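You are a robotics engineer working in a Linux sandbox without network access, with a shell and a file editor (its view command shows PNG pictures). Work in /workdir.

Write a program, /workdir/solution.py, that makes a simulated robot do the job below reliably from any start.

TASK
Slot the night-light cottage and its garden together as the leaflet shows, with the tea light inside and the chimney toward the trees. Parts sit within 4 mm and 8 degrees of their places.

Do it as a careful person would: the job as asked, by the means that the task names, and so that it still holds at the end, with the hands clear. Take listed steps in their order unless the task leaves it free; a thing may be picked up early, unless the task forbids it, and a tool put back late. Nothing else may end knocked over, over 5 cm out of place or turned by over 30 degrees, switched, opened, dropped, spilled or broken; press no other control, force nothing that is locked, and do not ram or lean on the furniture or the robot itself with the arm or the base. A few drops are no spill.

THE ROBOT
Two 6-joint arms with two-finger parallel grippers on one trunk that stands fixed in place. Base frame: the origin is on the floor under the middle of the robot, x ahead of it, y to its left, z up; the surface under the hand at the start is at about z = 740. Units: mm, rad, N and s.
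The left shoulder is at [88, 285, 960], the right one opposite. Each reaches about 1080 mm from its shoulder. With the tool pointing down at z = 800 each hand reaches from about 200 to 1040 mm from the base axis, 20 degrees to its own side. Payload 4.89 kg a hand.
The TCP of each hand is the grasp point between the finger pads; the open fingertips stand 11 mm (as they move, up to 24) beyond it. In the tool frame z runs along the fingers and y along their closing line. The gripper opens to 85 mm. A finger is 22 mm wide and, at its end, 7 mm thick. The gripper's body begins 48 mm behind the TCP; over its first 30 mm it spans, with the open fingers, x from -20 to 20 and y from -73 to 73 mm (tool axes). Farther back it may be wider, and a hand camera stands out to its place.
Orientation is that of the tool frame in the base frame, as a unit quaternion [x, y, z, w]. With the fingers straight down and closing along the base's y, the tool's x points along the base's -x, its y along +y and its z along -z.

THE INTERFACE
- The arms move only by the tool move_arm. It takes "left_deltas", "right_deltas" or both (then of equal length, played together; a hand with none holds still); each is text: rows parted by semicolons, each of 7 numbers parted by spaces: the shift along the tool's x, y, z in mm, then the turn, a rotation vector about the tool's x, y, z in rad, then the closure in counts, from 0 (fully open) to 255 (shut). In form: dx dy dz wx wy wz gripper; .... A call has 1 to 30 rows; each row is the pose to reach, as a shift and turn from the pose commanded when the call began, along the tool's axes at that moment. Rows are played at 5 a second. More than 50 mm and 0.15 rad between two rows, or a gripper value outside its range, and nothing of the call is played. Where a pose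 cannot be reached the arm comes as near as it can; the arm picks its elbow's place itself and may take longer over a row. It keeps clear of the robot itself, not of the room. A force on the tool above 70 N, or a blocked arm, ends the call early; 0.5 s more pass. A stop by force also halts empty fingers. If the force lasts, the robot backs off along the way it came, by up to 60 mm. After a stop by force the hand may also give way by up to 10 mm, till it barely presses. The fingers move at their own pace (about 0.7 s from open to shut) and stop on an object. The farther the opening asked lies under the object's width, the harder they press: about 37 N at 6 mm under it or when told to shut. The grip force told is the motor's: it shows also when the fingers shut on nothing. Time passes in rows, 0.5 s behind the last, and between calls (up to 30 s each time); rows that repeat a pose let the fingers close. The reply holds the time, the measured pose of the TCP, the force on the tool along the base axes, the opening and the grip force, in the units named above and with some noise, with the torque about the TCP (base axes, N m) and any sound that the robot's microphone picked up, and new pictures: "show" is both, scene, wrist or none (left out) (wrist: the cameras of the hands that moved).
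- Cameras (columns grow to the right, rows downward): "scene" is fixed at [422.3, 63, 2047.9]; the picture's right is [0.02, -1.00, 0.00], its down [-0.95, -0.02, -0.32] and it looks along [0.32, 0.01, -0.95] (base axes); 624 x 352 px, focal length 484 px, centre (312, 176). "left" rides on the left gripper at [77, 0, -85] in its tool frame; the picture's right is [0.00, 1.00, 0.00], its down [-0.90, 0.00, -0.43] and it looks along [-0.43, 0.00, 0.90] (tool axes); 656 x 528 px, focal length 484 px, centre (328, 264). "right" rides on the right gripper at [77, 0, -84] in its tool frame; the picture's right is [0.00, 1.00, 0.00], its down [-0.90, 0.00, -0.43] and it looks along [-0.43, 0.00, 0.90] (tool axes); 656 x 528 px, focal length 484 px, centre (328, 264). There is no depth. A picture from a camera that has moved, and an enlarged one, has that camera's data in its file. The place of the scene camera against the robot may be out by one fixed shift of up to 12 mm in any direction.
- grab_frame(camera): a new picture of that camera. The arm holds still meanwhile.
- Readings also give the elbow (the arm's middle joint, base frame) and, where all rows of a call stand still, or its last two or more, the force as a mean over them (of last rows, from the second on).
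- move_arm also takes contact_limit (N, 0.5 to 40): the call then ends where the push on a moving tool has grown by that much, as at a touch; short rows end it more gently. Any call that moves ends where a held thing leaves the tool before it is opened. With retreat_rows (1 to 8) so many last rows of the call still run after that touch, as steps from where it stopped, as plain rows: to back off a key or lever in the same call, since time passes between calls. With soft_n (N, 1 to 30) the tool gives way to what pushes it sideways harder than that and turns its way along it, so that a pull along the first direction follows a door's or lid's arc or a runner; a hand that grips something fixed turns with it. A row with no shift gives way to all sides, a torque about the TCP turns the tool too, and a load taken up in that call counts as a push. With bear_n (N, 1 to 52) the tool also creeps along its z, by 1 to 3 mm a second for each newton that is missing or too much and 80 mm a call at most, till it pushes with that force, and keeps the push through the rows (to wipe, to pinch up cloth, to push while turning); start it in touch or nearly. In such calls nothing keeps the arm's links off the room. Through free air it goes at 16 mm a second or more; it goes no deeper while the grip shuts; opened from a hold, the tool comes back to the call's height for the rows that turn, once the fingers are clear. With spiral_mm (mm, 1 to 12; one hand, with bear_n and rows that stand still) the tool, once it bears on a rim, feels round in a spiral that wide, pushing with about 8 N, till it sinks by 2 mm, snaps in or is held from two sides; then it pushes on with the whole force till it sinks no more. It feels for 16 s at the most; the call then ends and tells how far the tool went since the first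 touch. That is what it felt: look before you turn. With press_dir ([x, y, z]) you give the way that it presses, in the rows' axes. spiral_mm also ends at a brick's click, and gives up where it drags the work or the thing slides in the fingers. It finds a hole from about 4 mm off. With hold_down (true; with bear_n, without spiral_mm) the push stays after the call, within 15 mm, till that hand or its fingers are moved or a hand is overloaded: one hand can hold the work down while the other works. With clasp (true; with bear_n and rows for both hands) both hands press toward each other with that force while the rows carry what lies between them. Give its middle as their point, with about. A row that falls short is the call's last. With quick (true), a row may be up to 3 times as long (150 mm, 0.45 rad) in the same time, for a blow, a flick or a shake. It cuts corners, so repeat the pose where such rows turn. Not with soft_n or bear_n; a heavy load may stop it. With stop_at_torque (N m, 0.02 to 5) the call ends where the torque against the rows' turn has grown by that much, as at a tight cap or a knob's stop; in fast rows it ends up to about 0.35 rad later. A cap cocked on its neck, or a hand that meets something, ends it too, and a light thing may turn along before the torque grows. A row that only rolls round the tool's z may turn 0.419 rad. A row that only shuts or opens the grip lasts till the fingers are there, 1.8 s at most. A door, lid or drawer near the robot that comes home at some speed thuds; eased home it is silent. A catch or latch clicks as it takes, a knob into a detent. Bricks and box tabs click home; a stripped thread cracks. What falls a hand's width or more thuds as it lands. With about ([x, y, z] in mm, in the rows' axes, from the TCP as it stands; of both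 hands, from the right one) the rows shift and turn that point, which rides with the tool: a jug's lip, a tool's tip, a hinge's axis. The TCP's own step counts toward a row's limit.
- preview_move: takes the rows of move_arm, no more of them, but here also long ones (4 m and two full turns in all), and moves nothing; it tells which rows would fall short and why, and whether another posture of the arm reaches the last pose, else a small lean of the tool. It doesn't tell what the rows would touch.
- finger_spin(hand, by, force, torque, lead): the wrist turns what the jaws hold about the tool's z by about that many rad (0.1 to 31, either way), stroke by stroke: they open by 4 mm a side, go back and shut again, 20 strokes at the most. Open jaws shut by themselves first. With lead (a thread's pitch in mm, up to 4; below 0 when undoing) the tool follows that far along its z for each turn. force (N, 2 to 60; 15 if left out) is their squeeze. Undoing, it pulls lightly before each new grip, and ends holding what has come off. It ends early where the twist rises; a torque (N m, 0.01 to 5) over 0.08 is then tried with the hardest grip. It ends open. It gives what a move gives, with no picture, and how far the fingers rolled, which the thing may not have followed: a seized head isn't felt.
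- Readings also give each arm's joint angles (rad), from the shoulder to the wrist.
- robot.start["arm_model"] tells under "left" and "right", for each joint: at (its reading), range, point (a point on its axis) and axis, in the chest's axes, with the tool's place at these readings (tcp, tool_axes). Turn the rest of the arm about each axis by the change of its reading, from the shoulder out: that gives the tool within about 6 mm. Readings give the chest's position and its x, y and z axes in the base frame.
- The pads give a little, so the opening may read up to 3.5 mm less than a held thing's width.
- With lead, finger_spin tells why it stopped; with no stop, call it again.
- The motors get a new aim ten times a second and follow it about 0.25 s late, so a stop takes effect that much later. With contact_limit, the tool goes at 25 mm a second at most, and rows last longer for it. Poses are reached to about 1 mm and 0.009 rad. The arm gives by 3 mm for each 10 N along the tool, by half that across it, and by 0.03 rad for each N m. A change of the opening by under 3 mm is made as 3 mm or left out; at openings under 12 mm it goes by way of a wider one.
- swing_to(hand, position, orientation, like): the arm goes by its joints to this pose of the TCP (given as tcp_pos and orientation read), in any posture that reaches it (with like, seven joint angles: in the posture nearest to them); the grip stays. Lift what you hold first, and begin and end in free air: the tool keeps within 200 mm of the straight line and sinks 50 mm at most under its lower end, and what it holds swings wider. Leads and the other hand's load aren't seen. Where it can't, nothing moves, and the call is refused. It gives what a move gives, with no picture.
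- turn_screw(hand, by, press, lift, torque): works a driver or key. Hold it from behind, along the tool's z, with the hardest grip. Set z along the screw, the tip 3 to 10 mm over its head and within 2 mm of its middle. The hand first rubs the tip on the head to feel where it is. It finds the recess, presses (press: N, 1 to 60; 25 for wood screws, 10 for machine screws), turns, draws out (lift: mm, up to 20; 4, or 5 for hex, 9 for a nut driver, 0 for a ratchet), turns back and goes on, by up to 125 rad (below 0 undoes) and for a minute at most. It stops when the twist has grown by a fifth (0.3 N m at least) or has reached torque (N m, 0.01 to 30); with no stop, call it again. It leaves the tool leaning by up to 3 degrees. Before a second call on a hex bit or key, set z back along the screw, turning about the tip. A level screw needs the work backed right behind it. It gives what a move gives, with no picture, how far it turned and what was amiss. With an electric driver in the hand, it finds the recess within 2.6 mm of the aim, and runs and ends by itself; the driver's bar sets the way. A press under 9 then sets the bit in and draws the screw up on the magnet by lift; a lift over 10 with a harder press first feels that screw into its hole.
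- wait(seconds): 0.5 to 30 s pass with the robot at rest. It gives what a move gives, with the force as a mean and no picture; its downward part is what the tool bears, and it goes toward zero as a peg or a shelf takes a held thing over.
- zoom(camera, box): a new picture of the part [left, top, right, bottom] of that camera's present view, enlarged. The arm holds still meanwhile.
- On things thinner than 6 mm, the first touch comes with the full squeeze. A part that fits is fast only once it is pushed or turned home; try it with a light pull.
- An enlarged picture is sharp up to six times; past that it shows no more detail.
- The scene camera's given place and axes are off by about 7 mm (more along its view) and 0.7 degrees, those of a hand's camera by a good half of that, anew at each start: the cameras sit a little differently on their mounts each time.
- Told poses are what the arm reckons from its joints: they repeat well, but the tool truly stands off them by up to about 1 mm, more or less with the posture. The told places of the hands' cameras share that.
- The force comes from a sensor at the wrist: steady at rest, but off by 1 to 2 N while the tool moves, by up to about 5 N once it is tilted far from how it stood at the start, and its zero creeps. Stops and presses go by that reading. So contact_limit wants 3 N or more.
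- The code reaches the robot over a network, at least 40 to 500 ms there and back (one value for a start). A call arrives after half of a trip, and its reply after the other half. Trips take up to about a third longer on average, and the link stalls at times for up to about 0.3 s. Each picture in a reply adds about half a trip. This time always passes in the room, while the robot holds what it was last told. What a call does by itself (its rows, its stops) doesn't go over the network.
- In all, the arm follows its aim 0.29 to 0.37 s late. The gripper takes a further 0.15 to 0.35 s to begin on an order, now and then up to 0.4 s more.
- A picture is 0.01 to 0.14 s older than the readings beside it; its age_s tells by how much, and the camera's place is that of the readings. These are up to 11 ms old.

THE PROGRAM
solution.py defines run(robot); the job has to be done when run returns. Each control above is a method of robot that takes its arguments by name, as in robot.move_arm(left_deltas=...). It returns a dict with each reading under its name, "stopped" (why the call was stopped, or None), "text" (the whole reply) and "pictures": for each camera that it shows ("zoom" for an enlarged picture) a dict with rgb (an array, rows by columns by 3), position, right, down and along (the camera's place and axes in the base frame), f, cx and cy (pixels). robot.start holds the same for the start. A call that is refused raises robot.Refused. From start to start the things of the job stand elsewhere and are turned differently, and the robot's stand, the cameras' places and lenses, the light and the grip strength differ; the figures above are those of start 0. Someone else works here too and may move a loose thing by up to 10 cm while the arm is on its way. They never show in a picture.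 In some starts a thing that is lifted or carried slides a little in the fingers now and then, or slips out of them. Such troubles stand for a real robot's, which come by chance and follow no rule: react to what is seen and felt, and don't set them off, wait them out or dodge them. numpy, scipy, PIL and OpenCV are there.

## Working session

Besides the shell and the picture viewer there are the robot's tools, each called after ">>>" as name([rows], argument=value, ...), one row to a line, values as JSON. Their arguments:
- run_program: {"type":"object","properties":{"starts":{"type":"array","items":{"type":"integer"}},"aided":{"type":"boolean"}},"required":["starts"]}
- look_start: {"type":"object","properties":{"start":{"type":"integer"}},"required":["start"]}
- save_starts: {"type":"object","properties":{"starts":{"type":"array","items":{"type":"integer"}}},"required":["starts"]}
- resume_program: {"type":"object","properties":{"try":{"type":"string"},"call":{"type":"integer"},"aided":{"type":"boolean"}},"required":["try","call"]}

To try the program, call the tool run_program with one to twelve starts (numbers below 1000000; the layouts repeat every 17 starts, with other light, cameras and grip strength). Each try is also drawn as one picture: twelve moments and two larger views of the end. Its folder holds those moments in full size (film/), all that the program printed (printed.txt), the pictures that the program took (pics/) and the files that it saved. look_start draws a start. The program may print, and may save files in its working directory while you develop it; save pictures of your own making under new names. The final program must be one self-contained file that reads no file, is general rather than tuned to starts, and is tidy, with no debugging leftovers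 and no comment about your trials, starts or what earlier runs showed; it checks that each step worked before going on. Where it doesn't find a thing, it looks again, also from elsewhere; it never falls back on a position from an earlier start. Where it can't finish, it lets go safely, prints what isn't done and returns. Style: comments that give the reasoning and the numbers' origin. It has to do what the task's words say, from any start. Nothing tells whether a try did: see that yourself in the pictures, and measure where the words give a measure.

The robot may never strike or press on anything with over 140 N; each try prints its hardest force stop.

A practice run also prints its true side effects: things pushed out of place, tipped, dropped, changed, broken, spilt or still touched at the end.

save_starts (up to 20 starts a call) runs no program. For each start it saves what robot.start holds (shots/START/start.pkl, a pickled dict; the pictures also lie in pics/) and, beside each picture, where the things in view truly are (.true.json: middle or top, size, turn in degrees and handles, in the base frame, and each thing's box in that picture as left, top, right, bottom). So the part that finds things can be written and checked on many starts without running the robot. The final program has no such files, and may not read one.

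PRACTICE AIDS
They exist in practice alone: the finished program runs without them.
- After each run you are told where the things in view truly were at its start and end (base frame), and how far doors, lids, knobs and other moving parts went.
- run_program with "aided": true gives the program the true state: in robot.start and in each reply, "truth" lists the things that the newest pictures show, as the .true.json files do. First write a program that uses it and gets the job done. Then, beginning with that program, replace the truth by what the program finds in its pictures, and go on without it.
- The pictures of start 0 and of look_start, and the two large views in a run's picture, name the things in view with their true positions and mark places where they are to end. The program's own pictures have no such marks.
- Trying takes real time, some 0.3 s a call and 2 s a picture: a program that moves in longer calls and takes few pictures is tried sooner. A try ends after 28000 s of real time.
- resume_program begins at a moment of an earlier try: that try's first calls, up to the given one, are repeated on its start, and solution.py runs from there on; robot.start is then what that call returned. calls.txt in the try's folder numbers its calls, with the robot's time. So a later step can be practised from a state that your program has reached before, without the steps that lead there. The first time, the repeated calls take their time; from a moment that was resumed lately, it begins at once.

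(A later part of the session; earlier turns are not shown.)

```bash
cd /workdir; cat dev/src/h_mover.py; cat dev/rs.py; cat dev/ed.py
```

```text
# ---------------------------------------------------------------- moving about and looking

# Where each hand looks (x, and y on its own side) and from which azimuth and elevation, to see the whole table.
STATIONS = ((720, 330, 180, 74), (930, 255, 135, 67), (940, 50, 170, 60), (720, 70, 180, 74))
ROOMY = 22.0         # the room kept on the way: things are known to a few mm, and the arm trails its aim


def exposure(points, others, away):
    """How many 5 mm cells of the points an eye far off in that direction sees among the other points."""
    local = np.vstack([points, others]) @ tool_pose(0, away, Z + 0.01 * Y)[:3, :3]
    order = np.argsort(-local[:, 2])
    foremost = np.unique(np.round(local[order, :2] / 5) @ (1, 1000), return_index=True)[1]
    return np.sum(order[foremost] < len(points))


class Mover(Rig):
    """Moves the hands, and what they hold, clear of the scene, and keeps the scene up to date."""

    def __init__(self, robot):
        super().__init__(robot)
        self.scene, self.rng = Scene(), np.random.default_rng(0)
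        self.loads = {}                  # for each hand that holds something: the part and the grip

    def free_hands(self, near):
        return sorted((hand for hand in HANDS if hand not in self.loads), key=lambda hand: norm(near - self.arms[hand].shoulder))

    def holds(self, hand, width):
        """Whether the fingers stand on something that wide; the pads give by up to 3.5 mm."""
        return -4 < self.opening(hand) - width < 3

    def play(self, hand, poses, **options):
        stopped = super().play(hand, poses, **options)
        for holder, (part, grip) in list(self.loads.items()):
            part.T = self.tool(holder) @ inv(grip.G)
            if not self.holds(holder, grip.width):
                del self.loads[holder]
                part.state = 'lost'
                raise Trouble('the %s slipped out of the fingers' % part.kind)
        return stopped

    def hand_cloud(self, hand, T=None):
        return apply(self.tool(hand) if T is None else T, gripper_cloud(round(self.opening(hand))))

    def clearance(self, hand, T, room):
        """The least room that the hand, its arm and its load have at T."""
        gaps = [*room.gripper(T, self.opening(hand)), room.balls(self.arms[hand].links(T)[-12:], LINK_RADIUS)]
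        if hand in self.loads:
            part, grip = self.loads[hand]
            gaps.append(room.balls(apply(T @ inv(grip.G), part.shape.cloud[::3])))
        return min(gaps)

    def apart(self, hand, T, hands_too=False):
        return between_arms(self.arms, {hand: T, OTHER[hand]: self.tool(OTHER[hand])}, hands_too)

    def doorstep(self, hand, T, room):
        """T, or a pose back from it along the fingers if the way straight up is roomier from there."""
        enough, best = min(self.clearance(hand, T, room), 6) - 0.5, (-np.inf, T)
        for back in (0, 20, 40):
            step = T @ shift(z=-back)
            way = [between(T, step, share) for share in (0.25, 0.5, 0.75, 1)] + [moved(step, up * Z) for up in range(6, 130, 6)]
            best = max(best, (min(self.clearance(hand, stage, room) for stage in way), step), key=lambda entry: entry[0])
            if best[0] > enough:
                break
        return best[1]

    def route(self, hand, goal, lowest=0.0, leeway=0.0):
        """The lowest clear way to the goal that crosses at 'lowest' or above, as legs: out, up, across, down and in; or None."""
        load = self.loads.get(hand, ())[:1]
        room = Room(self.scene.clouds(*load) + [self.hand_cloud(OTHER[hand])])
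        first, last = self.aims[hand], goal
        if norm((last - first)[:2, 3]) > 30:
            # Crossing 70 mm over the table clears loose things, wherever someone has put them.
            below = max([fingertip(0)] + [first[2, 3] - part.cloud[:, 2].min() for part in load])
            lowest = max(lowest, TABLE + 70 + below)
        if lowest or abs((last - first)[2, 3]) > 30:
            first, last = self.doorstep(hand, first, room), self.doorstep(hand, last, room)
        ends = [(T, min(self.clearance(hand, T, room) - 1.5, 0.5)) for T in (first, last)]
        apart = min(self.apart(hand, first) - 5, ROOMY) - 2 * leeway

        def clear(T):
            # Straight over either end it is enough not to touch.
            needed = min(least + 0.5 * norm((T - end)[:2, 3]) + max(gap(T, end)[1] - 8, 0) for end, least in ends)
            return self.clearance(hand, T, room) >= min(needed, ROOMY) - leeway and self.apart(hand, T) >= apart
        # It crosses as high as the higher end or more; failing that, as when the other arm is overhead, as the lower end.
        low, high = sorted(np.maximum((first[2, 3], last[2, 3]), lowest))
        for level in [*(high + np.arange(0, 250, 20)), low]:
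            up, across, down = self.arms[hand].sweep(first, last, level)
            if all(clear(T) for T in across + up + down):
                return [first], up, across, down, [goal]
        return None

    def travel(self, hand, goal, stay_at=0.0):
        """Takes a hand to a pose, or only to the spot above it at the height 'stay_at' or more."""
        other, options = OTHER[hand], {}
        if other not in self.loads and self.apart(hand, goal, True) < APART - 10:
            self.park(other)
        legs = self.route(hand, goal, stay_at)
        if legs is None and other not in self.loads and self.park(other):
            legs = self.route(hand, goal, stay_at)
        if legs is None:
            # A way that is too tight by a few mm is taken slowly and by feel.
            legs, options = self.route(hand, goal, stay_at, 4) or self.route(hand, goal, stay_at, 10), {'contact_limit': 8}
        if legs is None:
            raise Trouble('the %s hand has no clear way' % hand)
        legs = legs[:3] if stay_at else legs
        if self.follow(hand, *legs, **options) or gap(self.tool(hand), legs[-1][-1])[0] > 12:
            self.aims[hand] = self.tool(hand)
            raise Trouble('the %s hand was held up on its way' % hand)

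    def park(self, hand):
        """Takes a hand out of the way; False if it is there already, or can't go."""
        rest = self.arms[hand].rest
        legs = gap(self.tool(hand), rest)[0] > 20 and self.route(hand, rest)
        return bool(legs) and not self.follow(hand, *legs)

    def aim(self, hands, target, worth, beside=None):
        """Turns one hand's camera on the target from the direction that is worth most, clear of the other hand's poses."""
        room, tried = Room(self.scene.clouds(), TABLE + 90), itertools.count()
        # A little chance in the ranking makes a second look come from elsewhere.
        directions = sorted(itertools.product(range(0, 360, 15), (30, 42, 55, 70)),
                            key=lambda d: -worth(bearing(*d)) * self.rng.uniform(0.9, 1))
        for (azimuth, elevation), distance, twirl, hand in itertools.product(directions, (310, 390), (0, 45, -45), hands):
            T, arm, other = camera_pose(target, distance, azimuth, elevation, twirl), self.arms[hand], OTHER[hand]
            others = beside or [self.tool(other) if other in self.loads else self.arms[other].rest]
            if (arm.spare(T) > 5 and T[0, 3] > 450 and T[2, 2] < -0.6 and arm.keeps_in(T)
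                    and min(*room.gripper(T, 85), room.balls(arm.links(T)[-12:], LINK_RADIUS)) >= 30
                    and all(between_arms(self.arms, {hand: T, other: tool}) > APART for tool in others)):
                if other not in self.loads and not beside:
                    self.park(other)
                if next(tried) > 5 or self.route(hand, T):
                    self.travel(hand, T)
                    self.open_to(hand, 85)
                    return hand
        raise Trouble('there is no place to look from')

    def look(self, points, count, radius, subjects=()):
        """Pictures of the points from 'count' sides, each taking in that radius round them."""
        target, views = points.mean(0), []
        hiding = np.vstack(self.scene.clouds(*subjects) + [self.hand_cloud(hand) for hand in self.loads] + [Z])
        hiding = hiding[norm(hiding - target, axis=1) < 230]
        seen = functools.lru_cache(None)(lambda *away: exposure(points, hiding, np.array(away)))
        for _ in range(count):
            hand = self.aim(self.free_hands(target), target, lambda away: seen(*away) * np.prod(
                [min(angle(away, view.T[:3, 3] - target) / 50, 1) for view in views]))
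            views.append(self.view(hand, target, radius))
        return views

    def survey(self, swing=0):
        """Pictures of the whole table; 'swing' turns their directions, for a second look."""
        views = []
        for hand in self.free_hands(Y):
            side = self.arms[hand].side
            if OTHER[hand] not in self.loads:
                self.park(OTHER[hand])
            for x, y, azimuth, elevation in STATIONS:
                T = camera_pose(np.array([x, y * side, TABLE]), 460, (azimuth + swing) * side, elevation)
                with contextlib.suppress(Trouble):
                    self.travel(hand, T)
                    self.open_to(hand, 85)
                    views.append(self.view(hand))
        return views

    def calibrate(self, hand, surveyed):
        """Finds how a camera sits and tints, from pictures of the base from several sides; False if they disagree."""
        base, side, views = self.scene.base, self.arms[hand].side, []
        for wish in (bearing(180, 50), bearing(90 * side, 50), bearing(-120 * side, 70)):
            self.aim([hand], base.middle, lambda away: 1 / (10 + angle(away, wish)))
            views.append(self.view(hand))
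        own, start, results = views + [view for view in surveyed if view.hand == hand], base.T, []
        # The error along the view is the largest and the hardest to see, so three guesses of it are tried.
        for forward in (-7, 0, 7):
            base.T = start
            for view in own:
                view.T, view.slack = view.told @ shift(z=forward), 0
            freedoms = [Freedom([(view, view.T) for view in own], (5, 5, 8), 0.7), sliding([base], 8, 2)]
            share = fit(own, [base], [base], freedoms, (10, 6, 4, 2, 1, 0.8))[0][0]
            results.append((share, inv(own[0].told) @ own[0].T, base.T))
        _, self.fixes[hand], base.T = max(results, key=lambda result: result[0])
        lawn = []
        for view in own:
            view.T, view.slack = view.told @ self.fixes[hand], 0.7
            drawing = Drawing(view, [base])
            lawn.append(view.logs[drawing.materials[drawing.code] == MATERIAL['lawn']] @ TO_TONE)
        self.casts[hand] = np.median(np.vstack(lawn), axis=0) - TONES['lawn'][1]
        for view in own:
            view.cast = self.casts[hand]
        scores = [fit([view], [base], [base], [], (1.5,))[0] for view in own]
        return all(share > 0.45 for share, length in scores if length > 500)

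    def get_bearings(self):
        """Calibrates both cameras and finds everything."""
        scene = self.scene
        for swing in (0, 25, -20, 0):
            views = self.survey(swing)
            if scene.find(scene.base, views):
                scene.find(scene.leaflet, views)
                if all(self.calibrate(hand, views) for hand in HANDS):
                    break
        else:
            raise Trouble('the base was not found')
        self.slack = 0.7                 # the arms' own error
        missing = [thing for thing in scene.things[1:] if thing.state != 'slotted' and not scene.find(thing, views)]
        if missing:
            views = self.survey(25)
            for thing in missing:
                scene.find(thing, views)

    def hunt(self, thing):
        """Looks for a thing round where it last was, then all over the table from one side and another."""
        scene, thing.state = self.scene, 'lost'
        spot = np.r_[thing.middle[:2], TABLE + BASE_TOP]
        if within_arms(spot):
            patch = spot + [(x, y, 4) for x in range(-90, 91, 5) for y in range(-90, 91, 5)]
            views = self.look(patch, 3, 200)
            scene.refresh(views)
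            if scene.find(thing, views, spot, 250):
                return
        for swing in (0, 25):
            views = self.survey(swing)
            scene.refresh(views)
            if scene.find(thing, views):
                return
        raise Trouble('the %s was not found' % thing.kind)

    def review(self, thing):
        """Looks closely at a thing, and at what is round it, until its pose is sure. Returns the last views."""
        scene = self.scene
        for _ in range(4):
            board = thing.on if thing.state == 'slotted' else None
            if thing not in scene.known():
                self.hunt(board or thing)
            spot, loose = thing.middle, board is None and thing.kind not in FIXTURES
            views = self.look(thing.cloud, 1 + loose, thing.shape.radius + 70, [thing])
            gone = scene.refresh(views)
            if scene.find(thing, views, thing.middle, 60) if loose else scene.confirm(thing, views):
                for other in gone:
                    with contextlib.suppress(Trouble):
                        self.hunt(other)
                if norm(thing.middle - spot) < 25:
                    return views
            else:
                (board if board and not scene.confirm(board, views) else thing).state = 'lost'
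        raise Trouble('the %s could not be made out' % thing.kind)
from dv import *
class Fake:
    def __init__(s): s.start=load('/workdir/shots/0/start.pkl')
def revive(f):
    st,V,ti=load(f); j=Job(Fake()); S=j.scene.things
    for t,(k,T,s,on) in zip(S,st['things']): t.T,t.state,t.on=T,s,None if on is None else S[on]
    j.fixes,j.casts,j.slack,j.counts,j.aims,j.now,j.front=st['fixes'],st['casts'],.7,st['counts'],st['aims'],st['now'],st['front']
    j.loads={h:(S[i],Grip(G,w)) for h,(i,G,w) in st['loads'].items()}; j.filled={j.places[p]:S[t] for p,t in st['filled'].items()}
    vs=[]
    for d in V:
        v=View(dict(rgb=d['rgb'],position=d['told'][:3,3],right=d['told'][:3,0],down=d['told'][:3,1],along=d['told'][:3,2],f=d['f'],cx=d['centre'][0],cy=d['centre'][1]),cast=d['cast'],slack=d['slack'])
        v.T,v.hand,v.tool=d['T'],d['hand'],d['tool']; v.hands=[Thing('hand',T,gripper_shape(*k)) for T,k in d['hands']]; vs.append(v)
    return j,vs,None if ti is None else S[ti]
def pic(run,name,j):
    d=json.load(open('%s/pics/%s.json'%(run,name))); d['rgb']=np.array(Image.open('%s/pics/%s.png'%(run,name)).convert('RGB')); return d
def planview(j,part,R=190,k=1.6):
    """oblique-free drawing from above, centred on the part; robot is below"""
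    c=part.middle; H=3000
    v=View(dict(rgb=np.zeros((int(2*R*k),int(2*R*k),3),'u1'),position=np.r_[c[:2],TABLE+H],right=-Y,down=-X,along=-Z,f=H*k,cx=R*k,cy=R*k))
    D=Drawing(v,j.scene.known()); im=np.clip(np.exp(D.tones@inv(TO_TONE))-10,0,255).astype('u1')[D.code]
    e=(cv2.morphologyEx(D.code.astype('f4'),cv2.MORPH_GRADIENT,np.ones((2,2)))>0); im[e]=im[e]//2
    h=cv2.convexHull(v.project(part.cloud)[0].astype('i4')); cv2.polylines(im,[h],True,(0,0,255),1)
    cv2.putText(im,'%s %s'%(part.kind,c.round()),(4,16),0,.55,(255,255,255),1); return im
def stray(j,kind): return [t for t in j.scene.things if t.kind==kind and t.state not in('slotted',)][0]
import glob
def sub(old,new,n=1):
    hits=[f for f in sorted(glob.glob('/workdir/dev/src/*.py')) if old in open(f).read()]
    total=sum(open(f).read().count(old) for f in hits)
    assert total==n,(total,old)
    for f in hits:
        s=open(f).read(); open(f,'w').write(s.replace(old,new))
def swap(start,end,new):
    """replace from the line containing start up to (not including) the line containing end"""
    hits=[f for f in sorted(glob.glob('/workdir/dev/src/*.py')) if start in open(f).read()]
    assert len(hits)==1,(hits,start)
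    s=open(hits[0]).read(); assert s.count(start)==1,start
    a=s.rfind('\n',0,s.index(start))+1; b=len(s) if end is None else s.rfind('\n',0,s.index(end,a+len(start)))+1
    open(hits[0],'w').write(s[:a]+new+s[b:])
```

```bash
cd /workdir; cat dev/src/i_hands.py
```

```text
# ---------------------------------------------------------------- handling things

TOUCH = 5.0          # newtons that count as a touch; the force reads 1 to 2 N off while the tool moves
# How far (mm) and by how many degrees a held part is supposed to have slid, when it isn't seen where it was gripped.
SLIDES = ((0, 0), (6, 0), (0, 12), (0, -12), (12, 0), (6, 14), (6, -14), (0, 27), (0, -27), (6, 42), (6, -42))


class Hands(Mover):
    """Grips, measures, passes on, sets down and draws near."""

    def __init__(self, robot):
        super().__init__(robot)
        self.slid = collections.defaultdict(float)       # how far the robot has slid each thing
        self.front = None                                # the least x at which the table is known to be there

    def planner(self, part):
        return Planner(self.arms, self.scene.known(), part)

    def back_off(self, hand):
        self.follow(hand, [self.aims[hand] @ shift(z=-APPROACH)], pace=12)

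    def close_on(self, hand, part, grip):
        """Runs the open fingers in from their waiting place and grips."""
        T = part.T @ grip.G
        self.steer(hand, T @ shift(z=6 - APPROACH))
        self.steer(hand, T, contact_limit=TOUCH)
        if gap(self.tool(hand), T)[0] < 3:
            self.open_to(hand, max(grip.width - 8, 0))       # 6 mm under the width gives the full squeeze
            if self.holds(hand, grip.width):
                self.loads[hand], part.state, part.on = (part, grip), 'held', None
                return
            self.open_to(hand, max(grip.opening, self.opening(hand) + 6))
        self.back_off(hand)
        raise Trouble('the fingers did not get hold of the %s' % part.kind)

    def release(self, hand, state):
        part, grip = self.loads.pop(hand)
        part.state = state
        self.open_to(hand, grip.opening)
        self.back_off(hand)

    def take(self, part, plan, views):
        """Picks a part up as planned, after a last look from just over it. Returns the hand."""
        (_, hand, grip, part.T), scene = plan[:4], self.scene
        planned = part.T
        if self.apart(hand, planned @ grip.G, True) < 3 * APART:
            self.park(OTHER[hand])
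        self.open_to(hand, grip.opening)
        self.travel(hand, planned @ grip.G @ shift(z=-APPROACH))
        close = self.view(hand)
        close.slack = 0                  # this camera rides with the fingers, so its picture sets the aim
        there = scene.confirm(part, [close] + views) and gap(planned, part.T)[0] < 5
        if not there or fit([close], scene.known(), [part], [], (1.5,))[0][0] < 0.35:
            raise Trouble('the %s is no longer where it was' % part.kind)
        self.close_on(hand, part, grip)
        self.follow(hand, [moved(self.aims[hand], LIFT * Z)], pace=6)
        return hand

    def gauge(self, hand, views, against=()):
        """Measures how the load lies in the fingers, and the base and the parts in 'against' with it.

        The first view sets the frame. Whatever its camera is off by then moves load and base alike.
        """
        (part, grip), scene, tool = self.loads[hand], self.scene, self.tool(hand)
        pads, before, best = tool @ shift(z=fingertip(grip.width) - 6), scene.poses(), (-np.inf, 0, None)
        views[0].slack, wobble = 0, 1.5 if part.kind in TOPS else 4
        for sunk, turned in SLIDES:
            scene.restore(before)
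            part.T = moved(pads @ turn(Y, turned) @ inv(pads) @ tool @ inv(grip.G), -sunk * Z)
            # Flat pads leave a part free to slide between them and to turn about their closing line, and little else.
            freedoms = [Freedom([(part, pads)], (4, 1.5, 4), (wobble, 6, wobble))] + [scene.freedom(thing) for thing in against]
            share, length = fit(views, scene.known(), [part, *against], freedoms, (4, 2, 1, 0.7))[0]
            best = max(best, ((2 * share - 1) * length, share, scene.poses()), key=lambda result: result[0])
            if share > 0.72:
                break
        scene.restore(best[2] if best[1] >= SURE else before)
        if best[1] < SURE:
            raise Trouble('the %s could not be made out in the fingers' % part.kind)
        self.loads[hand] = part, Grip(inv(part.T) @ tool, grip.width)

    def hand_over(self, hand, plan):
        """Passes the load to the other hand in the air."""
        (part, grip), other, (_, _, put, G, meeting) = self.loads[hand], OTHER[hand], plan
        second = Grip(G, put[2].width)
        self.park(other)
        self.open_to(other, second.opening)
        self.travel(hand, meeting @ grip.G)
        self.travel(other, meeting @ G @ shift(z=-80))
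        for back in (APPROACH + 10, APPROACH):
            self.gauge(hand, [self.view(other), self.view(hand)])
            if min(Room([self.hand_cloud(hand)], -1e4).gripper(part.T @ G, second.opening)) < 1:
                raise Trouble('the %s has slid, and the other hand has no room' % part.kind)
            self.steer(other, part.T @ G @ shift(z=-back))
        self.close_on(other, part, second)
        self.release(hand, 'held')
        self.back_off(hand)
        self.park(hand)

    def table_poses(self, part, R, avoid=()):
        """Poses on free spots of the table, near the robot's middle if can be, with the part turned as R but for its heading."""
        fixtures = np.vstack([thing.cloud for thing in self.scene.known() if thing.kind in BOARDS])
        # Only between the things that were found on it is the table known to be there.
        low, high = fixtures.min(0), fixtures.max(0)
        spots = np.array(list(itertools.product(np.arange(self.front + 25, high[0], 20), np.arange(low[1] - 60, high[1] + 60, 20))))
        free = cKDTree(np.vstack(self.scene.clouds(part) + list(avoid))[:, :2]).query(spots)[0] - part.shape.radius
        worth = np.minimum(free, 45) - 0.08 * norm(spots - (720, 0), axis=1)
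        turned = pose(R=R) @ pose(-part.shape.middle)
        height = TABLE - apply(turned, part.shape.corners)[:, 2].min()
        return [shift(*spots[k], height) @ turn(Z, heading) @ turned
                for k in np.argsort(-worth)[:120:8] if free[k] > 12 for heading in range(0, 360, 45)]

    def set_down(self, hand, avoid=()):
        """Stands the load on a free spot of the table, or lays it there as it is held."""
        part, grip = self.loads[hand]
        planner = self.planner(part)
        for R in (np.eye(3), part.T[:3, :3]):
            poses = self.table_poses(part, R, avoid)
            plan = poses and planner.ranked(planner.options([hand], [grip], poses, 0.5, LIFT))
            if plan:
                T = plan[0][3] @ grip.G
                self.travel(hand, moved(T, LIFT * Z))
                self.follow(hand, [moved(T, -3 * Z)], pace=3, contact_limit=3.5)
                return self.release(hand, 'resting')
        raise Trouble('there is no spot to set the %s down' % part.kind)

    def set_aside(self, part, avoid=()):
        """Moves a part to a free spot of the table; False if it can't be gripped."""
        views, planner = self.review(part), self.planner(part)
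        takes = planner.takes(self.free_hands(part.middle))
        plan = planner.ranked(takes, planner.stands(self.table_poses(part, np.eye(3), avoid))) or planner.ranked(takes)
        if plan:
            self.set_down(self.take(part, plan[0], views), avoid)
        return bool(plan)

    def in_the_way(self, board, by, margin=9):
        """The things that a board would come within the margin (mm) of, and nearer than it is, if it slid so."""
        steps, blockers = np.linspace(0, 1, 12)[:, None, None] * (by @ board.T[:3, :3])[:2], []
        for thing in self.scene.known(board):
            if thing.on is not board and thing.state in ('resting', 'leaning'):
                gaps = np.min(np.max(np.abs(apply(inv(board.T), thing.cloud[::3])[:, :2] - steps) - board.shape.high[:2], axis=2), axis=1)
                blockers += [thing] * bool(gaps.min() < min(margin, gaps[0] - 0.5))
        return blockers

    def draw_near(self, board, goals):
        """Slides a board so that the hands reach the goals (hand, point) on it. False if that isn't worth while."""
        def shortfall(by):
            return sum(max(0, 15 - self.arms[hand].stretch(point + by, -Z)) for hand, point in goals)
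        # The base is the work itself; any other board has to stay within 5 cm of where it stood.
        span, step = (160, 10) if board is self.scene.base else (45, 5)
        shifts = [np.array([x, y, 0.0]) for x in range(-span, 1, step) for y in range(-span, span + 1, step)]
        slid = 0 if board is self.scene.base else self.slid[board]
        shifts = [by for by in shifts if norm(by + slid) <= span - 2 and board.cloud[:, 0].min() + by[0] > self.front]
        best = shortfall(0) - 12, None, []
        for cost, by in sorted(((shortfall(by) + 0.2 * norm(by), by) for by in shifts), key=lambda entry: entry[0]):
            blockers = self.in_the_way(board, by) if cost < best[0] else None
            if blockers is not None and not any(thing.kind in FIXTURES for thing in blockers):
                best = min(best, (cost + 40 * len(blockers), by, blockers), key=lambda entry: entry[0])
        _, by, blockers = best
        if by is None or not all(self.set_aside(thing, [board.cloud + by / 2, board.cloud + by]) for thing in blockers):
            return False
        self.review(board)
        # Under 30 N the pads grip a board far better than the table does, so it follows them.
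        return not self.in_the_way(board, by, 4) and self.drag(board, [by], 30)

    def ways_out(self, part):
        """The straight shifts that a part has room for: those after which it could be gripped, best first, and the others."""
        scene, planner, cloud = self.scene, self.planner(part), part.cloud[::2]
        others = np.vstack(scene.clouds(part))
        tree = cKDTree(others[others[:, 2] > cloud[:, 2].min() + 2.5])   # what it lies on is not in its way

        def rubbing(by):
            return np.sum(tree.query(cloud + by, distance_upper_bound=3)[0] < 3)
        # On a board the way is kept short, in case the board comes along.
        shifts, good, farthest = [], [], 150 if part.on is None and part.state == 'resting' else 42
        for azimuth in range(0, 360, 15):
            for by in np.outer(range(3, farthest + 1, 3), bearing(azimuth, 0)):
                if rubbing(by) > 1.2 * rubbing(0) + 2 or by[0] < 0 and cloud[:, 0].min() + by[0] < self.front + 10:
                    break
                shifts += [by] * (round(norm(by)) in (15, 27, 42, 60, 81, 111, 150))
        for by in sorted(shifts, key=norm):
            T = scene.laid_flat(part, moved(part.T, by))[0]
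            plan = len(good) < 20 and not scene.sunk(part, T) and planner.ranked(planner.takes(T=T))
            if plan:
                good.append((plan[0][0] + 0.15 * norm(by), by + 4 * unit(by)))       # the part trails the fingers by about 4 mm
        return [by for _, by in sorted(good, key=lambda entry: entry[0])], sorted(shifts, key=lambda by: -norm(by) * self.rng.random())

    def presses(self, thing):
        """The hands and poses in which the shut fingertips can press on a thing: upright and near its middle first."""
        points, faces = thing.shape.skin
        bare = cKDTree(thing.shape.edges[0]).query(points)[0] > (12 if thing.kind in BOARDS else 0)
        spots = apply(thing.T, points[bare & (thing.shape.normals[faces] @ thing.T[2, :3] > 0.6)])
        spots = spots[np.unique(np.round(spots[:, :2] / 8), axis=0, return_index=True)[1]]
        leans = [(0, Y)] + list(itertools.product((20, -20, 40, -40, 58, -58), (X, Y)))
        room, own = Room(self.scene.clouds(thing)), Room([thing.cloud])
        tips = [(x, y, fingertip(0)) for x in (-9, 9) for y in (-6.5, 6.5)]
        for spot, (lean, axis) in sorted(itertools.product(spots, leans), key=lambda e: norm(e[0] - thing.middle) + abs(e[1][0])):
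            for hand, heading in itertools.product(self.free_hands(spot), range(0, 360, 45)):
                T, arm = turn(Z, heading) @ turn(X, 180) @ turn(axis, lean), self.arms[hand]
                corners = apply(T, tips)
                T = moved(T, spot - corners[corners[:, 2] < corners[:, 2].min() + 0.5].mean(0))
                stages = [T @ shift(z=-back) for back in (0, APPROACH / 2, APPROACH)]
                if (abs(arm.roll(T)) < 120 and all(self.has_room(hand, stage, room) for stage in stages)
                        and own.gripper(T, 0, 5)[1] > 3 and own.gripper(stages[1], 0, 5)[0] > 3):
                    yield hand, T

    def has_room(self, hand, T, room):
        """Whether the shut gripper can be at T."""
        arm, other = self.arms[hand], OTHER[hand]
        return (arm.spare(T) > 3 and np.all(np.greater(room.gripper(T, 0, 8), (2.5, 6))) and arm.keeps_in(T)
                and between_arms(self.arms, {hand: T, other: self.arms[other].rest}) > APART)

    def drag(self, thing, shifts, force):
        """Slides a thing by the first of the shifts that there is room for, with the shut fingers pressed on its top."""
        scene, before = self.scene, self.scene.poses()
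        riders = [other for other in scene.known() if other.on is thing]
        room, presses = Room(scene.clouds(thing, *riders)), list(itertools.islice(self.presses(thing), 120))
        for by, (hand, T) in itertools.product(shifts[:20], presses):
            if all(self.has_room(hand, moved(T, by * share), room) for share in np.linspace(1, 0.1, 7)):
                break
        else:
            return False
        self.open_to(hand, 0)
        self.travel(hand, T @ shift(z=-APPROACH))
        if not scene.confirm(thing, [self.view(hand)]) or gap(before[thing], thing.T)[0] > 4:
            raise Trouble('the %s is no longer where it was' % thing.kind)
        self.follow(hand, [moved(T, 6 * Z)], [moved(T, -4 * Z)], pace=5, contact_limit=TOUCH)
        pressed = self.aims[hand]
        self.play(hand, [moved(pressed, by * share) for share in np.clip(np.linspace(-0.25, 1.08, 30), 0, 1)],
                  bear_n=force, press_dir=list(-Z @ pressed[:3, :3]))
        went = (self.tool(hand) - pressed)[:3, 3] * (1, 1, 0)
        for other in [thing] + riders:
            other.T = moved(other.T, went)
        self.back_off(hand)
        try:
            self.review(thing)
        finally:
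            for other in scene.known():
                self.slid[other] += (other.T - before[other])[:3, 3] * (1, 1, 0)
        return True

    def put_back_boards(self):
        """Slides back any rack that has come near the 5 cm by which it may be out of place."""
        for board in self.scene.known(self.scene.base):
            if board.kind in BOARDS and norm(self.slid[board]) > 45:
                self.review(board)
                backs = [-share * self.slid[board] for share in (0.8, 0.5, 0.25)]
                self.drag(board, [by for by in backs if not self.in_the_way(board, by, 4)], 30)
```

```bash
cd /workdir; cat dev/src/j_job.py; cat dev/x_log.py
```

```text
# ---------------------------------------------------------------- the job

class Job(Hands):
    """Fills the places one by one, as the leaflet shows."""

    def __init__(self, robot):
        super().__init__(robot)
        self.places, self.filled = leaflet_steps(), {}
        self.balks = collections.Counter()       # for each part, the failed attempts at it since it was last picked up

    def supports(self, place):
        return [need for need in place.needs if need in self.filled and need.kind != 'tea light']

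    def target(self, place):
        """Where the place is now: on the base, and as the parts that take it lean in their slots."""
        nominal = self.scene.base.T @ place.T
        offsets = [untwist(inv(nominal) @ self.filled[need].T @ inv(need.T) @ place.T) for need in self.supports(place)]
        return nominal @ twist(np.mean(offsets or [np.zeros(6)], axis=0))

    def seat(self, part, place):
        """Counts the part as in its place if it is well inside the 4 mm and 8 degrees that are asked for."""
        nominal = self.scene.base.T @ place.T
        T = min((part.T @ same for same in alike(part.kind)), key=lambda T: gap(T, nominal)[1])
        if part.kind == 'toadstool' and angle(T[:3, 2], Z) < 15:
            # Its tilt hardly shows; but with the cap (27 mm up) in its place, the stalk can only be in the hole.
            T = pose(apply(T, 27 * Z), nominal[:3, :3]) @ shift(z=-27)
        degrees = angle(T[:3, 2], nominal[:3, 2]) if part.kind in ROUND else gap(T, nominal)[1]
        if norm(apply(T, part.shape.middle) - apply(nominal, part.shape.middle)) > 3.2 or degrees > 6.5:
            return False
        part.T, part.state, part.on, self.filled[place] = T, 'slotted', self.scene.base, part
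        return True

    def spare_parts(self, kind):
        """The parts not yet fitted: first any that has gone astray, unless it keeps balking, then the nearest."""
        parts = [thing for thing in self.scene.things if thing.kind == kind and thing not in self.filled.values()]
        return sorted(parts, key=lambda part: (self.balks[part] // 8, part.state != 'lost', part.state == 'slotted', part.middle[0]))

    def bring_base(self):
        """Draws the base to where the hand on each part's side reaches that part's place."""
        goals = [(HANDS[int(self.spare_parts(place.kind)[0].middle[1] < 0)],
                  apply(self.target(place), SHAPES[place.kind].high * Z) + APPROACH * Z)
                 for place in self.places if place not in self.filled and place.kind not in ROUND]
        return self.draw_near(self.scene.base, goals)

    def bring_rack(self, part):
        rack = part.on
        return rack is not None and rack.kind in RACKS and self.draw_near(rack, [
            (HANDS[int(rack.middle[1] < 0)], apply(rider.T, rider.shape.high * Z) + APPROACH * Z)
            for rider in self.scene.known() if rider.on is rack])

    def passing(self, planner, takes, place):
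        """The plan for handing a part over from one of the takes, or None."""
        plan = planner.handovers(takes, planner.ranked(planner.puts(self.target(place), place.depth), most=80))
        return plan if plan[0] < np.inf else None

    def free_up(self, part):
        """Gets a part that can't be gripped into the clear: slides it out under a light press, or takes its neighbour away."""
        tree, (good, others) = cKDTree(part.cloud), self.ways_out(part) if part.state != 'slotted' else ([], [])
        gaps = {other: tree.query(other.cloud)[0].min() for other in self.scene.known(part, *self.filled.values())
                if other.kind not in FIXTURES}
        remedies = [functools.partial(self.drag, part, good, 10)]
        remedies += [functools.partial(self.set_aside, other) for other in sorted(gaps, key=gaps.get) if gaps[other] < 30]
        remedies += [functools.partial(self.drag, part, others, 10)]
        if self.balks[part] > 4:         # the likeliest remedy has had its chance
            self.rng.shuffle(remedies)
        return any(remedy() for remedy in remedies)

    def clear_base(self, *but):
        """Takes stray parts off the base, before more are fitted round them. One that won't come off is left for later."""
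        for thing in self.scene.known(*but, *self.filled.values()):
            while thing.on is self.scene.base and self.balks[thing] < 5:
                self.balks[thing] += 1
                if not self.set_aside(thing):
                    self.free_up(thing)

    def fetch(self, place):
        """Picks up a part for the place, if can be with the grip that fits it in."""
        part = self.spare_parts(place.kind)[0]
        self.clear_base(part)
        self.balks[part] += 1
        balks = self.balks[part]
        for drags_left in (2, 1, 0):
            views, planner = self.review(part), self.planner(part)
            if self.seat(part, place):
                return
            takes = planner.takes()
            plan = planner.ranked(takes, planner.puts(self.target(place), place.depth), most=balks ** 2)
            if plan and plan[0][0] < 130 or not (drags_left and balks < 4 and (self.bring_rack(part) or self.bring_base())):
                break
        # Otherwise it needs a new grip on the way: a block is stood on the table for that, a plate handed over.
        if not plan and part.kind not in TOPS:
            plan = planner.ranked(takes, planner.stands(self.table_poses(part, np.eye(3))), most=balks ** 2)
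        if not plan:
            takes = planner.ranked(takes, most=80)
            passing = self.passing(planner, takes, place)
            plan = [passing[1]] if passing else takes[:balks ** 2]
        # A part is only pushed about after a second look, or after several grips have failed.
        if balks > 1 and (not plan or balks % 4 == 0) and self.free_up(part):
            return
        if not plan:
            raise Trouble('the %s could not be gripped where it was' % part.kind)
        self.take(part, plan[-1], views)         # each new attempt takes a grip from farther down the list
        self.balks[part] = 0

    def can_put(self, hand, place):
        """Whether the hand can fit its load in as it holds it; if so, the load's frame is turned to match the place's."""
        (part, grip), target = self.loads[hand], self.target(place)
        planner = self.planner(part)
        plan = planner.ranked(planner.puts(target, place.depth, [hand], [grip]))
        if plan:
            same = inv(target) @ plan[0][3]
            part.T, self.loads[hand] = part.T @ inv(same), (part, Grip(same @ grip.G, grip.width))
        return bool(plan)

    def grip_anew(self, hand, place):
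        part, grip = self.loads[hand]
        planner = self.planner(part)
        stands = part.kind not in TOPS and planner.ranked(planner.stands(self.table_poses(part, np.eye(3)), [hand], [grip]))
        passing = not stands and self.passing(planner, [(0, hand, grip)], place)
        if passing:
            self.hand_over(hand, passing)
        else:
            self.set_down(hand)

    def over(self, hand, place, height):
        """The tool's pose that holds the load so high over its place."""
        return self.target(place) @ shift(z=height) @ self.loads[hand][1].G

    def bring(self, hand, place):
        """Carries the load over its place, and has the other hand watch it there from the side."""
        (part, grip), scene, other = self.loads[hand], self.scene, OTHER[hand]
        hover, seat = self.over(hand, place, place.depth + HOVER), self.over(hand, place, 0)
        points = np.vstack([apply(T @ inv(grip.G), part.shape.cloud) for T in (hover, seat)])
        # It stays over all that stands on the base until the base has been seen again.
        top = max(thing.cloud[:, 2].max() for thing in scene.group(scene.base))
        self.travel(hand, hover, stay_at=seat[2, 3] - points[:, 2].min() + top + 10)
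        middle = points.mean(0)
        hiding = np.vstack([thing.cloud for thing in scene.group(scene.base)] + [self.hand_cloud(hand, hover)])
        own = (hover @ CAMERA)[:3, 3] - middle
        self.aim([other], middle, lambda away: exposure(points, hiding, away) * min(angle(away, own) / 60, 1),
                 [self.tool(hand), hover, seat, seat @ shift(z=-APPROACH)])
        views, start = [self.view(hand), self.view(other)], scene.base.T
        scene.refresh(views)
        if not scene.confirm(scene.base, views):
            self.hunt(scene.base)
        if max(gap(start, scene.base.T)) > 6:
            raise Trouble('the base has been moved')
        self.gauge(hand, views)
        self.travel(hand, self.over(hand, place, place.depth + HOVER))

    def both_views(self, hand, part):
        return [self.view(hand), self.view(OTHER[hand], part.middle - 10 * Z, part.shape.radius + 40)]

    def line_up(self, hand, place):
        """Measures the hovering load against its place, and corrects until little is left."""
        against = [self.scene.base] + [self.filled[need] for need in self.supports(place)]
        for _ in range(3):
            self.gauge(hand, self.both_views(hand, self.loads[hand][0]), against)
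            T = self.over(hand, place, place.depth + HOVER)
            if max(gap(self.tool(hand), T)) < 2.5:
                return
            pads, rest = self.planner(self.loads[hand][0]).room.gripper(self.over(hand, place, 0), self.loads[hand][1].width)
            if min(pads, rest) < -0.5 or self.arms[hand].spare(T) < -2:
                raise Trouble('it can not be fitted in as it is held')
            self.steer(hand, T)

    def lower(self, hand, place):
        """Lowers the load into its place, by feel where it catches. True if it went home."""
        part = self.loads[hand][0]

        def offset():
            return apply(inv(self.target(place)), part.T[:3, 3])
        for clear in (7, 4, 2):
            self.steer(hand, self.over(hand, place, place.depth + clear))
        self.follow(hand, [self.over(hand, place, -3)], pace=4, contact_limit=TOUCH)
        if offset()[2] > 2:
            # The slots leave 0.2 mm a side, less than the arm's steps, so a part often lands on the rim.
            down = list(-self.target(place)[:3, 2] @ self.aims[hand][:3, :3])
            self.play(hand, [self.aims[hand]] * 5, bear_n=10, press_dir=down, spiral_mm=4)
            # Sliding back in the fingers feels just like sinking in, so the cameras have the last word.
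            with contextlib.suppress(Trouble):
                self.gauge(hand, self.both_views(hand, part), [self.scene.base])
        return offset()[2] < 2 and norm(offset()[:2]) < 3.5

    def fit_in(self, hand, place):
        part = self.loads[hand][0]
        self.bring(hand, place)
        for _ in range(3):
            self.line_up(hand, place)
            if self.lower(hand, place):
                break
            self.follow(hand, [moved(self.aims[hand], (self.over(hand, place, place.depth + HOVER) - self.aims[hand])[2, 3] * Z)], pace=6)
        else:
            raise Trouble('it does not go in')
        self.release(hand, 'slotted')
        part.on = self.scene.base
        if not (self.scene.confirm(part, self.both_views(hand, part)) and self.seat(part, place)):
            part.state = 'leaning'
            raise Trouble('it is not seen to sit in its place')

    def fill(self, place):
        """Works at one place, from whatever state a mishap has left, until it is filled or twelve attempts have failed."""
        mishaps = with_this_grip = 0
        for _ in range(40):
            if place in self.filled or mishaps == 12:
                return
            try:
                hand = next(iter(self.loads), None)
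                if hand is None:
                    with_this_grip = 0
                    self.fetch(place)
                elif self.loads[hand][0].kind != place.kind or with_this_grip % 4 == 3:
                    self.set_down(hand)
                elif self.can_put(hand, place):
                    self.fit_in(hand, place)
                else:
                    self.grip_anew(hand, place)
            except Trouble as trouble:
                mishaps, with_this_grip = mishaps + 1, with_this_grip + 1
                print('%s: %s' % (place.name, trouble))

    def inspect(self):
        """Looks at the work from four sides. A place whose part is plainly not in it counts as empty again."""
        scene, group = self.scene, self.scene.group(self.scene.base)
        views = self.look(np.vstack([thing.cloud for thing in group]), 4, 170, group)
        scene.refresh(views)
        for place, part in list(self.filled.items()):
            share, length = fit(views, scene.known(), [part, scene.base], [scene.freedom(part)], (4, 2, 1))[0]
            if length > 4 * part.shape.radius and (share < 0.4 or not self.seat(part, place)):
                print('%s: it no longer sits in its place' % place.name)
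                del self.filled[place]
                part.state = 'leaning'

    def work(self):
        self.get_bearings()
        points = np.vstack(self.scene.clouds(self.scene.leaflet))
        self.front = points[:, 0].min()
        # The wall is never nearer than 200 mm to the things.
        self.arms['left'].bound = max(self.arms['left'].bound, points[:, 1].max() + 160)
        with contextlib.suppress(Trouble):
            self.bring_base()            # while it is bare, there is room to press on it
        for _ in range(3):
            for place in self.places:
                if all(need in self.filled for need in place.needs):
                    self.fill(place)
            self.put_down_loads()
            with contextlib.suppress(Trouble):
                self.put_back_boards()
            self.inspect()
            if len(self.filled) == len(self.places):
                break

    def put_down_loads(self):
        for hand in list(self.loads):
            with contextlib.suppress(Trouble):
                self.set_down(hand)
            if hand in self.loads:       # with no way to a free spot, it is lowered on to what is under it
                with contextlib.suppress(Trouble):
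                    low = self.loads[hand][0].cloud[:, 2].min()
                    self.follow(hand, [moved(self.aims[hand], (TABLE - 2 - low) * Z)], pace=5, contact_limit=3.5)
                    self.release(hand, 'leaning')


def run(robot):
    job = Job(robot)
    try:
        job.work()
    except (Trouble, robot.Refused) as trouble:
        print('Stopped: %s' % trouble)
    with contextlib.suppress(Trouble, robot.Refused):
        job.put_down_loads()
        for hand in HANDS:
            job.park(hand)
    undone = [place.name for place in job.places if place not in job.filled]
    print('Not done: ' + ', '.join(undone) if undone else 'Done: all parts were seen in their places.')


# ---- dev logging
import pickle as _pk, time as _tm, traceback as _tb
np.set_printoptions(precision=1, suppress=True, linewidth=200)
_J = {}; _N = [0]; _F = []
def _log(*a):
    j = _J.get('job')
    with open('log.txt', 'a') as f: print('%4d #%d' % (j.now['time_s'] if j else 0, _N[0]), *a, file=f)
def _d6(T): return untwist(T) * [1, 1, 1, 57.3, 57.3, 57.3]
def _state(j):
    S = j.scene.things
    return dict(things=[(t.kind, t.T, t.state, S.index(t.on) if t.on else None) for t in S], fixes=j.fixes, casts=j.casts, front=j.front,
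                loads={h: (S.index(p), g.G, g.width) for h, (p, g) in j.loads.items()}, filled={j.places.index(p): S.index(t) for p, t in j.filled.items()},
                aims=dict(j.aims), counts=dict(j.counts), slid={S.index(b): v for b, v in j.slid.items()}, now={k: v for k, v in j.now.items() if k not in ('pictures', 'truth')}, call=_N[0])
def _dump(tag, views=(), thing=None):
    j = _J['job']; name = '%s_%04d.pkl' % (tag, _N[0])
    if views and len([f for f in _J.setdefault('dumps', [])]) > 40: return
    if views: _J['dumps'].append(name)
    V = [dict(rgb=v.rgb, told=v.told, T=v.T, f=v.f, centre=v.centre, cast=v.cast, slack=v.slack, hand=v.hand, tool=v.tool, hands=[(h.T, h.shape.key) for h in v.hands]) for v in views]
    _pk.dump((_state(j), V, j.scene.things.index(thing) if thing else None), open(name, 'wb'))
_gs = gripper_shape
def gripper_shape(o, own):
    s = _gs(o, own); s.key = (o, own); return s
_fit = fit
def fit(*a, **k):
    r = _fit(*a, **k); _F[:] = r; return r
def _sc(): return ' '.join('%.2f/%d' % x for x in _F[:4])
def _wrap(cls, name, after=None, before=None):
    old = getattr(cls, name)
    def new(self, *a, **k):
        pre = before(self, *a) if before else None
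        try: r = old(self, *a, **k)
        except Trouble as t:
            if not getattr(t, 'seen', 0):
                t.seen = 1; _log('TROUBLE in', name, t, _sc(), '|', str(_J['job'].now.get('stopped'))[:150], [round(_J['job'].opening(h), 1) for h in HANDS])
                _dump('trouble', a[1] if name == 'gauge' else ())
            raise
        if after: after(self, r, pre, *a, **k)
        return r
    setattr(cls, name, new)
_wrap(Job, 'get_bearings', lambda j, r, p: (_log('bearings', [_d6(j.fixes[h]) for h in HANDS], [(t.kind[:6], t.state[0], *map(int, t.middle[:2])) for t in j.scene.things if t.state != 'slotted']), _dump('world')))
_wrap(Job, 'fill', None, lambda j, p: p not in j.filled and (_log('=====', p.name), _dump('step')))
_wrap(Job, 'calibrate', lambda j, r, p, h, v: _log('cal', h, r, _sc()))
_wrap(Job, 'take', None, lambda j, part, pl, v: _log('take', part.kind, part.state, part.middle, 'tilt %d' % angle(part.T[:3, 2], Z), pl[1], 'cost %d' % pl[0], 'tool tilt %d' % angle((pl[3] @ pl[2].G)[:3, 2], -Z), 'w', pl[2].width))
_wrap(Job, 'close_on', lambda j, r, p, h, part, g: _log(' closed', round(j.opening(h), 1), 'off', _d6(inv(j.tool(h)) @ p)[:3], j.now[h + '_wrist_force']), lambda j, h, part, g: part.T @ g.G)
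def _ga(j, r, G, h, views, against=()):
    _log(' gauge', _sc(), 'slid', _d6(inv(G) @ j.loads[h][1].G))
    if _F[0][0] < .7: _dump('weak', views, j.loads[h][0])
_wrap(Job, 'gauge', _ga, lambda j, h, *a: j.loads[h][1].G)
def _pl(j, r, p, h, poses, **o):
    if j.loads.get(h) and ('contact_limit' in o or 'bear_n' in o) and _J.get('place'):
        _log('  spiral' if 'spiral_mm' in o else '  touch', _d6(inv(j.target(_J['place'])) @ j.loads[h][0].T), j.now[h + '_wrist_force'], str(r)[30:75], 'depth', _J['place'].depth)
    elif not j.loads and j.counts[h] == 255 and ('bear_n' in o or 'contact_limit' in o): _log('  press' if 'bear_n' in o else '  tap', 'off', (j.tool(h) - poses[-1])[:3, 3], 'lean %d' % angle(j.tool(h)[:3, 2], -Z), j.now[h + '_wrist_force'], str(r)[:60])
    elif r and 'contact_limit' not in o: _log('  STOP', h, r[:150])
_wrap(Mover, 'play', _pl)
def _lo(j, h, p): _J['place'] = p
_wrap(Job, 'lower', lambda j, r, *a: _J.pop('place'), _lo)
_wrap(Job, 'seat', lambda j, r, p, part, pl: norm(part.middle - apply(j.scene.base.T @ pl.T, part.shape.middle)) < 15 and _log(' seat', pl.name, r, _d6(min((inv(j.scene.base.T @ pl.T) @ part.T @ s for s in alike(part.kind)), key=lambda T: -np.trace(T))), _sc()[:9]))
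_wrap(Scene, 'confirm', lambda s, r, p, t, v: r or (_log(' NOT confirmed', t.kind, _sc()), _dump('confirm', v, t)))
def _fi(s, r, p, t, v, *a):
    if 'world' in _J and (not r or norm(p - t.middle) > 3): _log(' find', t.kind, r, t.state, t.middle - p, 'tilt %d' % angle(t.T[:3, 2], Z)); _dump('find', v, t)
_wrap(Scene, 'find', _fi, lambda s, t, *a: t.middle)
_wrap(Scene, 'refresh', lambda s, r, p, v: [_log(' moved', t.kind, _d6(inv(p[t]) @ t.T)) for t in s.things if t.state != 'slotted' and gap(p[t], t.T)[0] > 2], lambda s, v: s.poses())
for _n in ('hunt', 'set_down', 'hand_over', 'drag', 'set_aside', 'inspect', 'free_up'):
    _wrap(Job, _n, None, lambda j, *a, n=_n: _log(n.upper(), *[getattr(x, 'kind', x) for x in a if isinstance(x, (Thing, str, np.ndarray))]))
_wrap(Job, 'drag', lambda j, r, p, t, sh, f: _log(' dragged', t.kind, r, 'wanted', sh[0] if sh else None, 'went', t.middle - p, t.state), lambda j, t, *a: t.middle)
for _n in ('travel', 'aim', 'fetch', 'fit_in', 'review'): _wrap(Job, _n)
_init = Job.__init__
def _new_init(j, robot):
    class R:
        def __getattr__(s, n):
            a = getattr(robot, n)
            if n not in ('move_arm', 'zoom', 'grab_frame'): return a
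            def f(**k):
                _N[0] += 1; return a(**k)
            return f
    _init(j, R()); _J['job'] = j
Job.__init__ = _new_init
_gb = Job.get_bearings
def _new_gb(j):
    if '_RESUME' not in globals(): _gb(j)
    else:
        st = _pk.loads(_RESUME); S = j.scene.things
        for t, (k, T, s, on) in zip(S, st['things']): t.T, t.state, t.on = T, s, None if on is None else S[on]
        j.fixes, j.casts, j.slack, j.counts, j.aims = st['fixes'], st['casts'], .7, st['counts'], st['aims']
        j.loads = {h: (S[i], Grip(G, w)) for h, (i, G, w) in st['loads'].items()}; j.filled = {j.places[p]: S[t] for p, t in st['filled'].items()}
        j.slid.update({S[b]: v for b, v in st['slid'].items()}); _N[0] = st['call']
    _J['world'] = 1
Job.get_bearings = _new_gb
_run = run
def run(robot):
    t0 = _tm.time()
    try: _run(robot)
    except Exception: _log(_tb.format_exc()); _dump('crash'); raise
    finally: _log('END wall %d cpu %d' % (_tm.time() - t0, _tm.process_time())); _dump('end')
```

```bash
cd /workdir; ls runs/018_start78 | head -40; sed -n 218,230p runs/018_start78/calls.txt | cut -c1-400; echo; grep -n -i -B3 -A3 "blocked" runs/018_start78/log.txt | cut -c1-300 | head -80
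```

```text
calls.txt
end_1302.pkl
film
film.png
find_0158.pkl
find_0176.pkl
find_0294.pkl
find_0313.pkl
find_0331.pkl
find_0337.pkl
find_0355.pkl
find_0373.pkl
find_0379.pkl
find_0397.pkl
find_0415.pkl
find_0421.pkl
find_0439.pkl
find_0457.pkl
find_0465.pkl
find_0483.pkl
find_0501.pkl
find_0507.pkl
find_0525.pkl
find_0543.pkl
find_0549.pkl
find_0567.pkl
find_0585.pkl
find_0591.pkl
find_0609.pkl
find_0627.pkl
find_0633.pkl
find_0651.pkl
find_0669.pkl
find_0675.pkl
find_0693.pkl
find_0711.pkl
find_0717.pkl
find_0735.pkl
find_0753.pkl
find_0776.pkl
218 549.8 s move_arm
219 551.5 s move_arm
220 551.7 s grab_frame
221 551.9 s zoom
222 557.5 s move_arm
223 563.0 s move_arm
224 563.1 s grab_frame
225 570.4 s move_arm
226 576.9 s move_arm
227 577.0 s grab_frame
228 583.2 s move_arm
229 583.3 s grab_frame
230 588.2 s move_arm

49- 508 #195  gauge 0.91/776 slid [-0.3  0.  -0.9  0.1  0.5  0. ]
50- 510 #198  gauge 0.96/727 slid [-0.   0.1  0.3 -0.1 -0.  -0. ]
51- 518 #202  closed 4.7 off [-0.  -0.3 -0. ] [0.2, 0.7, 0.1]
52: 527 #206   STOP left stopped in row 17 (left hand): the arm was blocked; the commanded pose is now the measured one
53- 536 #210  gauge 0.87/666 slid [ 0.7 -0.6  0.1 -0.  -0.1  0.2]
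54- 539 #213  gauge 0.84/678 0.96/3344 0.95/844 0.91/803 slid [ 0.1  0.7 -0.   0.1  0.  -0. ]
55- 547 #217   touch [-0.7  0.3 -0.1  0.3  0.1 -0. ] [-0.1, 0.2, 1.8] : the force on the tool changed by as much as depth 56
56- 551 #221  seat inner gable True [-0.3  0.6  0.1  0.2  0.1 -0. ] 0.95/3747
57- 551 #221 ===== roof
58: 570 #225   STOP left stopped in row 27 (left hand): the arm was blocked (forearm on something outside); the commanded pose is now the measured one
59: 570 #225 TROUBLE in travel the left hand was held up on its way 0.95/3747 0.96/753 0.92/801 0.88/578 | stopped in row 27 (left hand): the arm was blocked (forearm on something outside); the commanded pose is now the measured one [85.2, 16.1]
60- 583 #229 take roof resting [731.9 263.9 770.5] tilt 0 left cost 39 tool tilt 15 w 5.0
61- 598 #235  closed 4.7 off [-0.3 -0.3  0.3] [0.4, -1.2, -0.3]
62- 611 #241  gauge 0.90/1249 slid [ 0.5 -0.3 -0.7  0.1  0.5 -0. ]
--
177-2266 #908 take toadstool resting [ 671.3 -340.2  749. ] tilt 70 left cost 108 tool tilt 13 w 22
178-2293 #915  closed 21.7 off [0.1 0.4 0.1] [0.2, -0.9, 0.6]
179-2295 #916 SET_DOWN left
180:2311 #922   STOP left stopped in row 6 (left hand): the arm was blocked; the commanded pose is now the measured one
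181:2311 #922 TROUBLE in travel the left hand was held up on its way 0.91/82 | stopped in row 6 (left hand): the arm was blocked; the commanded pose is now the measured one [32.9, 85.2]
182-2323 #927  moved toadstool [-2.8  0.2 -0.   0.  -0.  -0. ]
183-2323 #927 take toadstool resting [733.7 175.7 757.1] tilt 0 left cost 94 tool tilt 29 w 22
184-2349 #933  closed 21.7 off [-0.   0.4 -0.5] [0.8, -0.8, 1.3]
--
207-2557 #1022   touch [ 0.2  0.1 -0.4 -0.  -0.3 -0.2] [0.7, 1.8, 1.8]  the force on the tool changed by as much as  depth 10.5
208-2561 #1026  seat fence 1 True [ 0.   0.  -0.1  0.2  0.  -0.1] 0.91/1691
209-2561 #1026 ===== fence 2
210:2567 #1027   STOP left stopped in row 23 (left hand): the arm was blocked; the commanded pose is now the measured one
211-2574 #1030 take fence slotted [ 837.3 -361.8  762.8] tilt 0 right cost 35 tool tilt 0 w 5.0
212-2588 #1036  closed 4.7 off [-0.  -0.  -0.2] [1.5, 0.9, -0.1]
213:2596 #1039   STOP left stopped in row 4 (left hand): the arm was blocked (forearm on something outside); the commanded pose is now the measured one
214:2596 #1039 TROUBLE in travel the left hand was held up on its way 0.99/205 | stopped in row 4 (left hand): the arm was blocked (forearm on something outside); the commanded pose is now the measured one [85.2, 4.7]
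215-2603 #1043  gauge 0.82/447 slid [ 0.2 -0.2  0.1 -0.   0.2 -0.2]
216-2606 #1046  gauge 0.79/501 0.84/1714 slid [ 0.2 -0.1  0.  -0.1 -0.   0.1]
217-2612 #1050   touch [-0.3 -0.3 -0.5 -0.1 -0.1 -0.1] [0.9, 2.1, 1.1]  the force on the tool changed by as much as  depth 10.5
218-2616 #1054  seat fence 2 True [ 0.   0.1 -0.1  0.2  0.1 -0.1] 0.87/1765
219-2616 #1054 ===== fence 3
220:2621 #1055   STOP left stopped in row 16 (left hand): the arm was blocked; the commanded pose is now the measured one
221-2628 #1058 take fence slotted [ 874.3 -314.6  762.5] tilt 0 right cost 36 tool tilt 15 w 5.0
222-2643 #1064  closed 4.7 off [0.1 0.1 0. ] [1.6, 0.9, 1.1]
223-2653 #1069  gauge 0.84/579 slid [-0.2 -0.1 -0.   0.2  0.2  0.1]
--
225-2663 #1076   touch [-0.4 -0.4 -0.2  0.   0.2 -0.1] [0.3, 0.1, 1.6]  the force on the tool changed by as much as  depth 10.5
226-2666 #1080  seat fence 3 True [-0.3  0.  -0.1  0.3  0.1 -0.1] 0.85/1544
227-2666 #1080 INSPECT
228:2671 #1081   STOP left stopped in row 13 (left hand): the arm was blocked; the commanded pose is now the measured one
229:2682 #1085   STOP left stopped in row 6 (left hand): the arm was blocked; the commanded pose is now the measured one
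230-2706 #1093  seat door wall True [-0.2 -0.2 -0.2  0.  -0.2 -0.1] 0.72/356 
231-2706 #1093  seat inner gable True [-0.3  0.5 -0.1 -0.5 -0.1 -0. ] 0.71/458 
232-2706 #1093  seat roof True [-0.2 -0.1 -0.  -0.   0.1 -0.2] 0.91/3346
```

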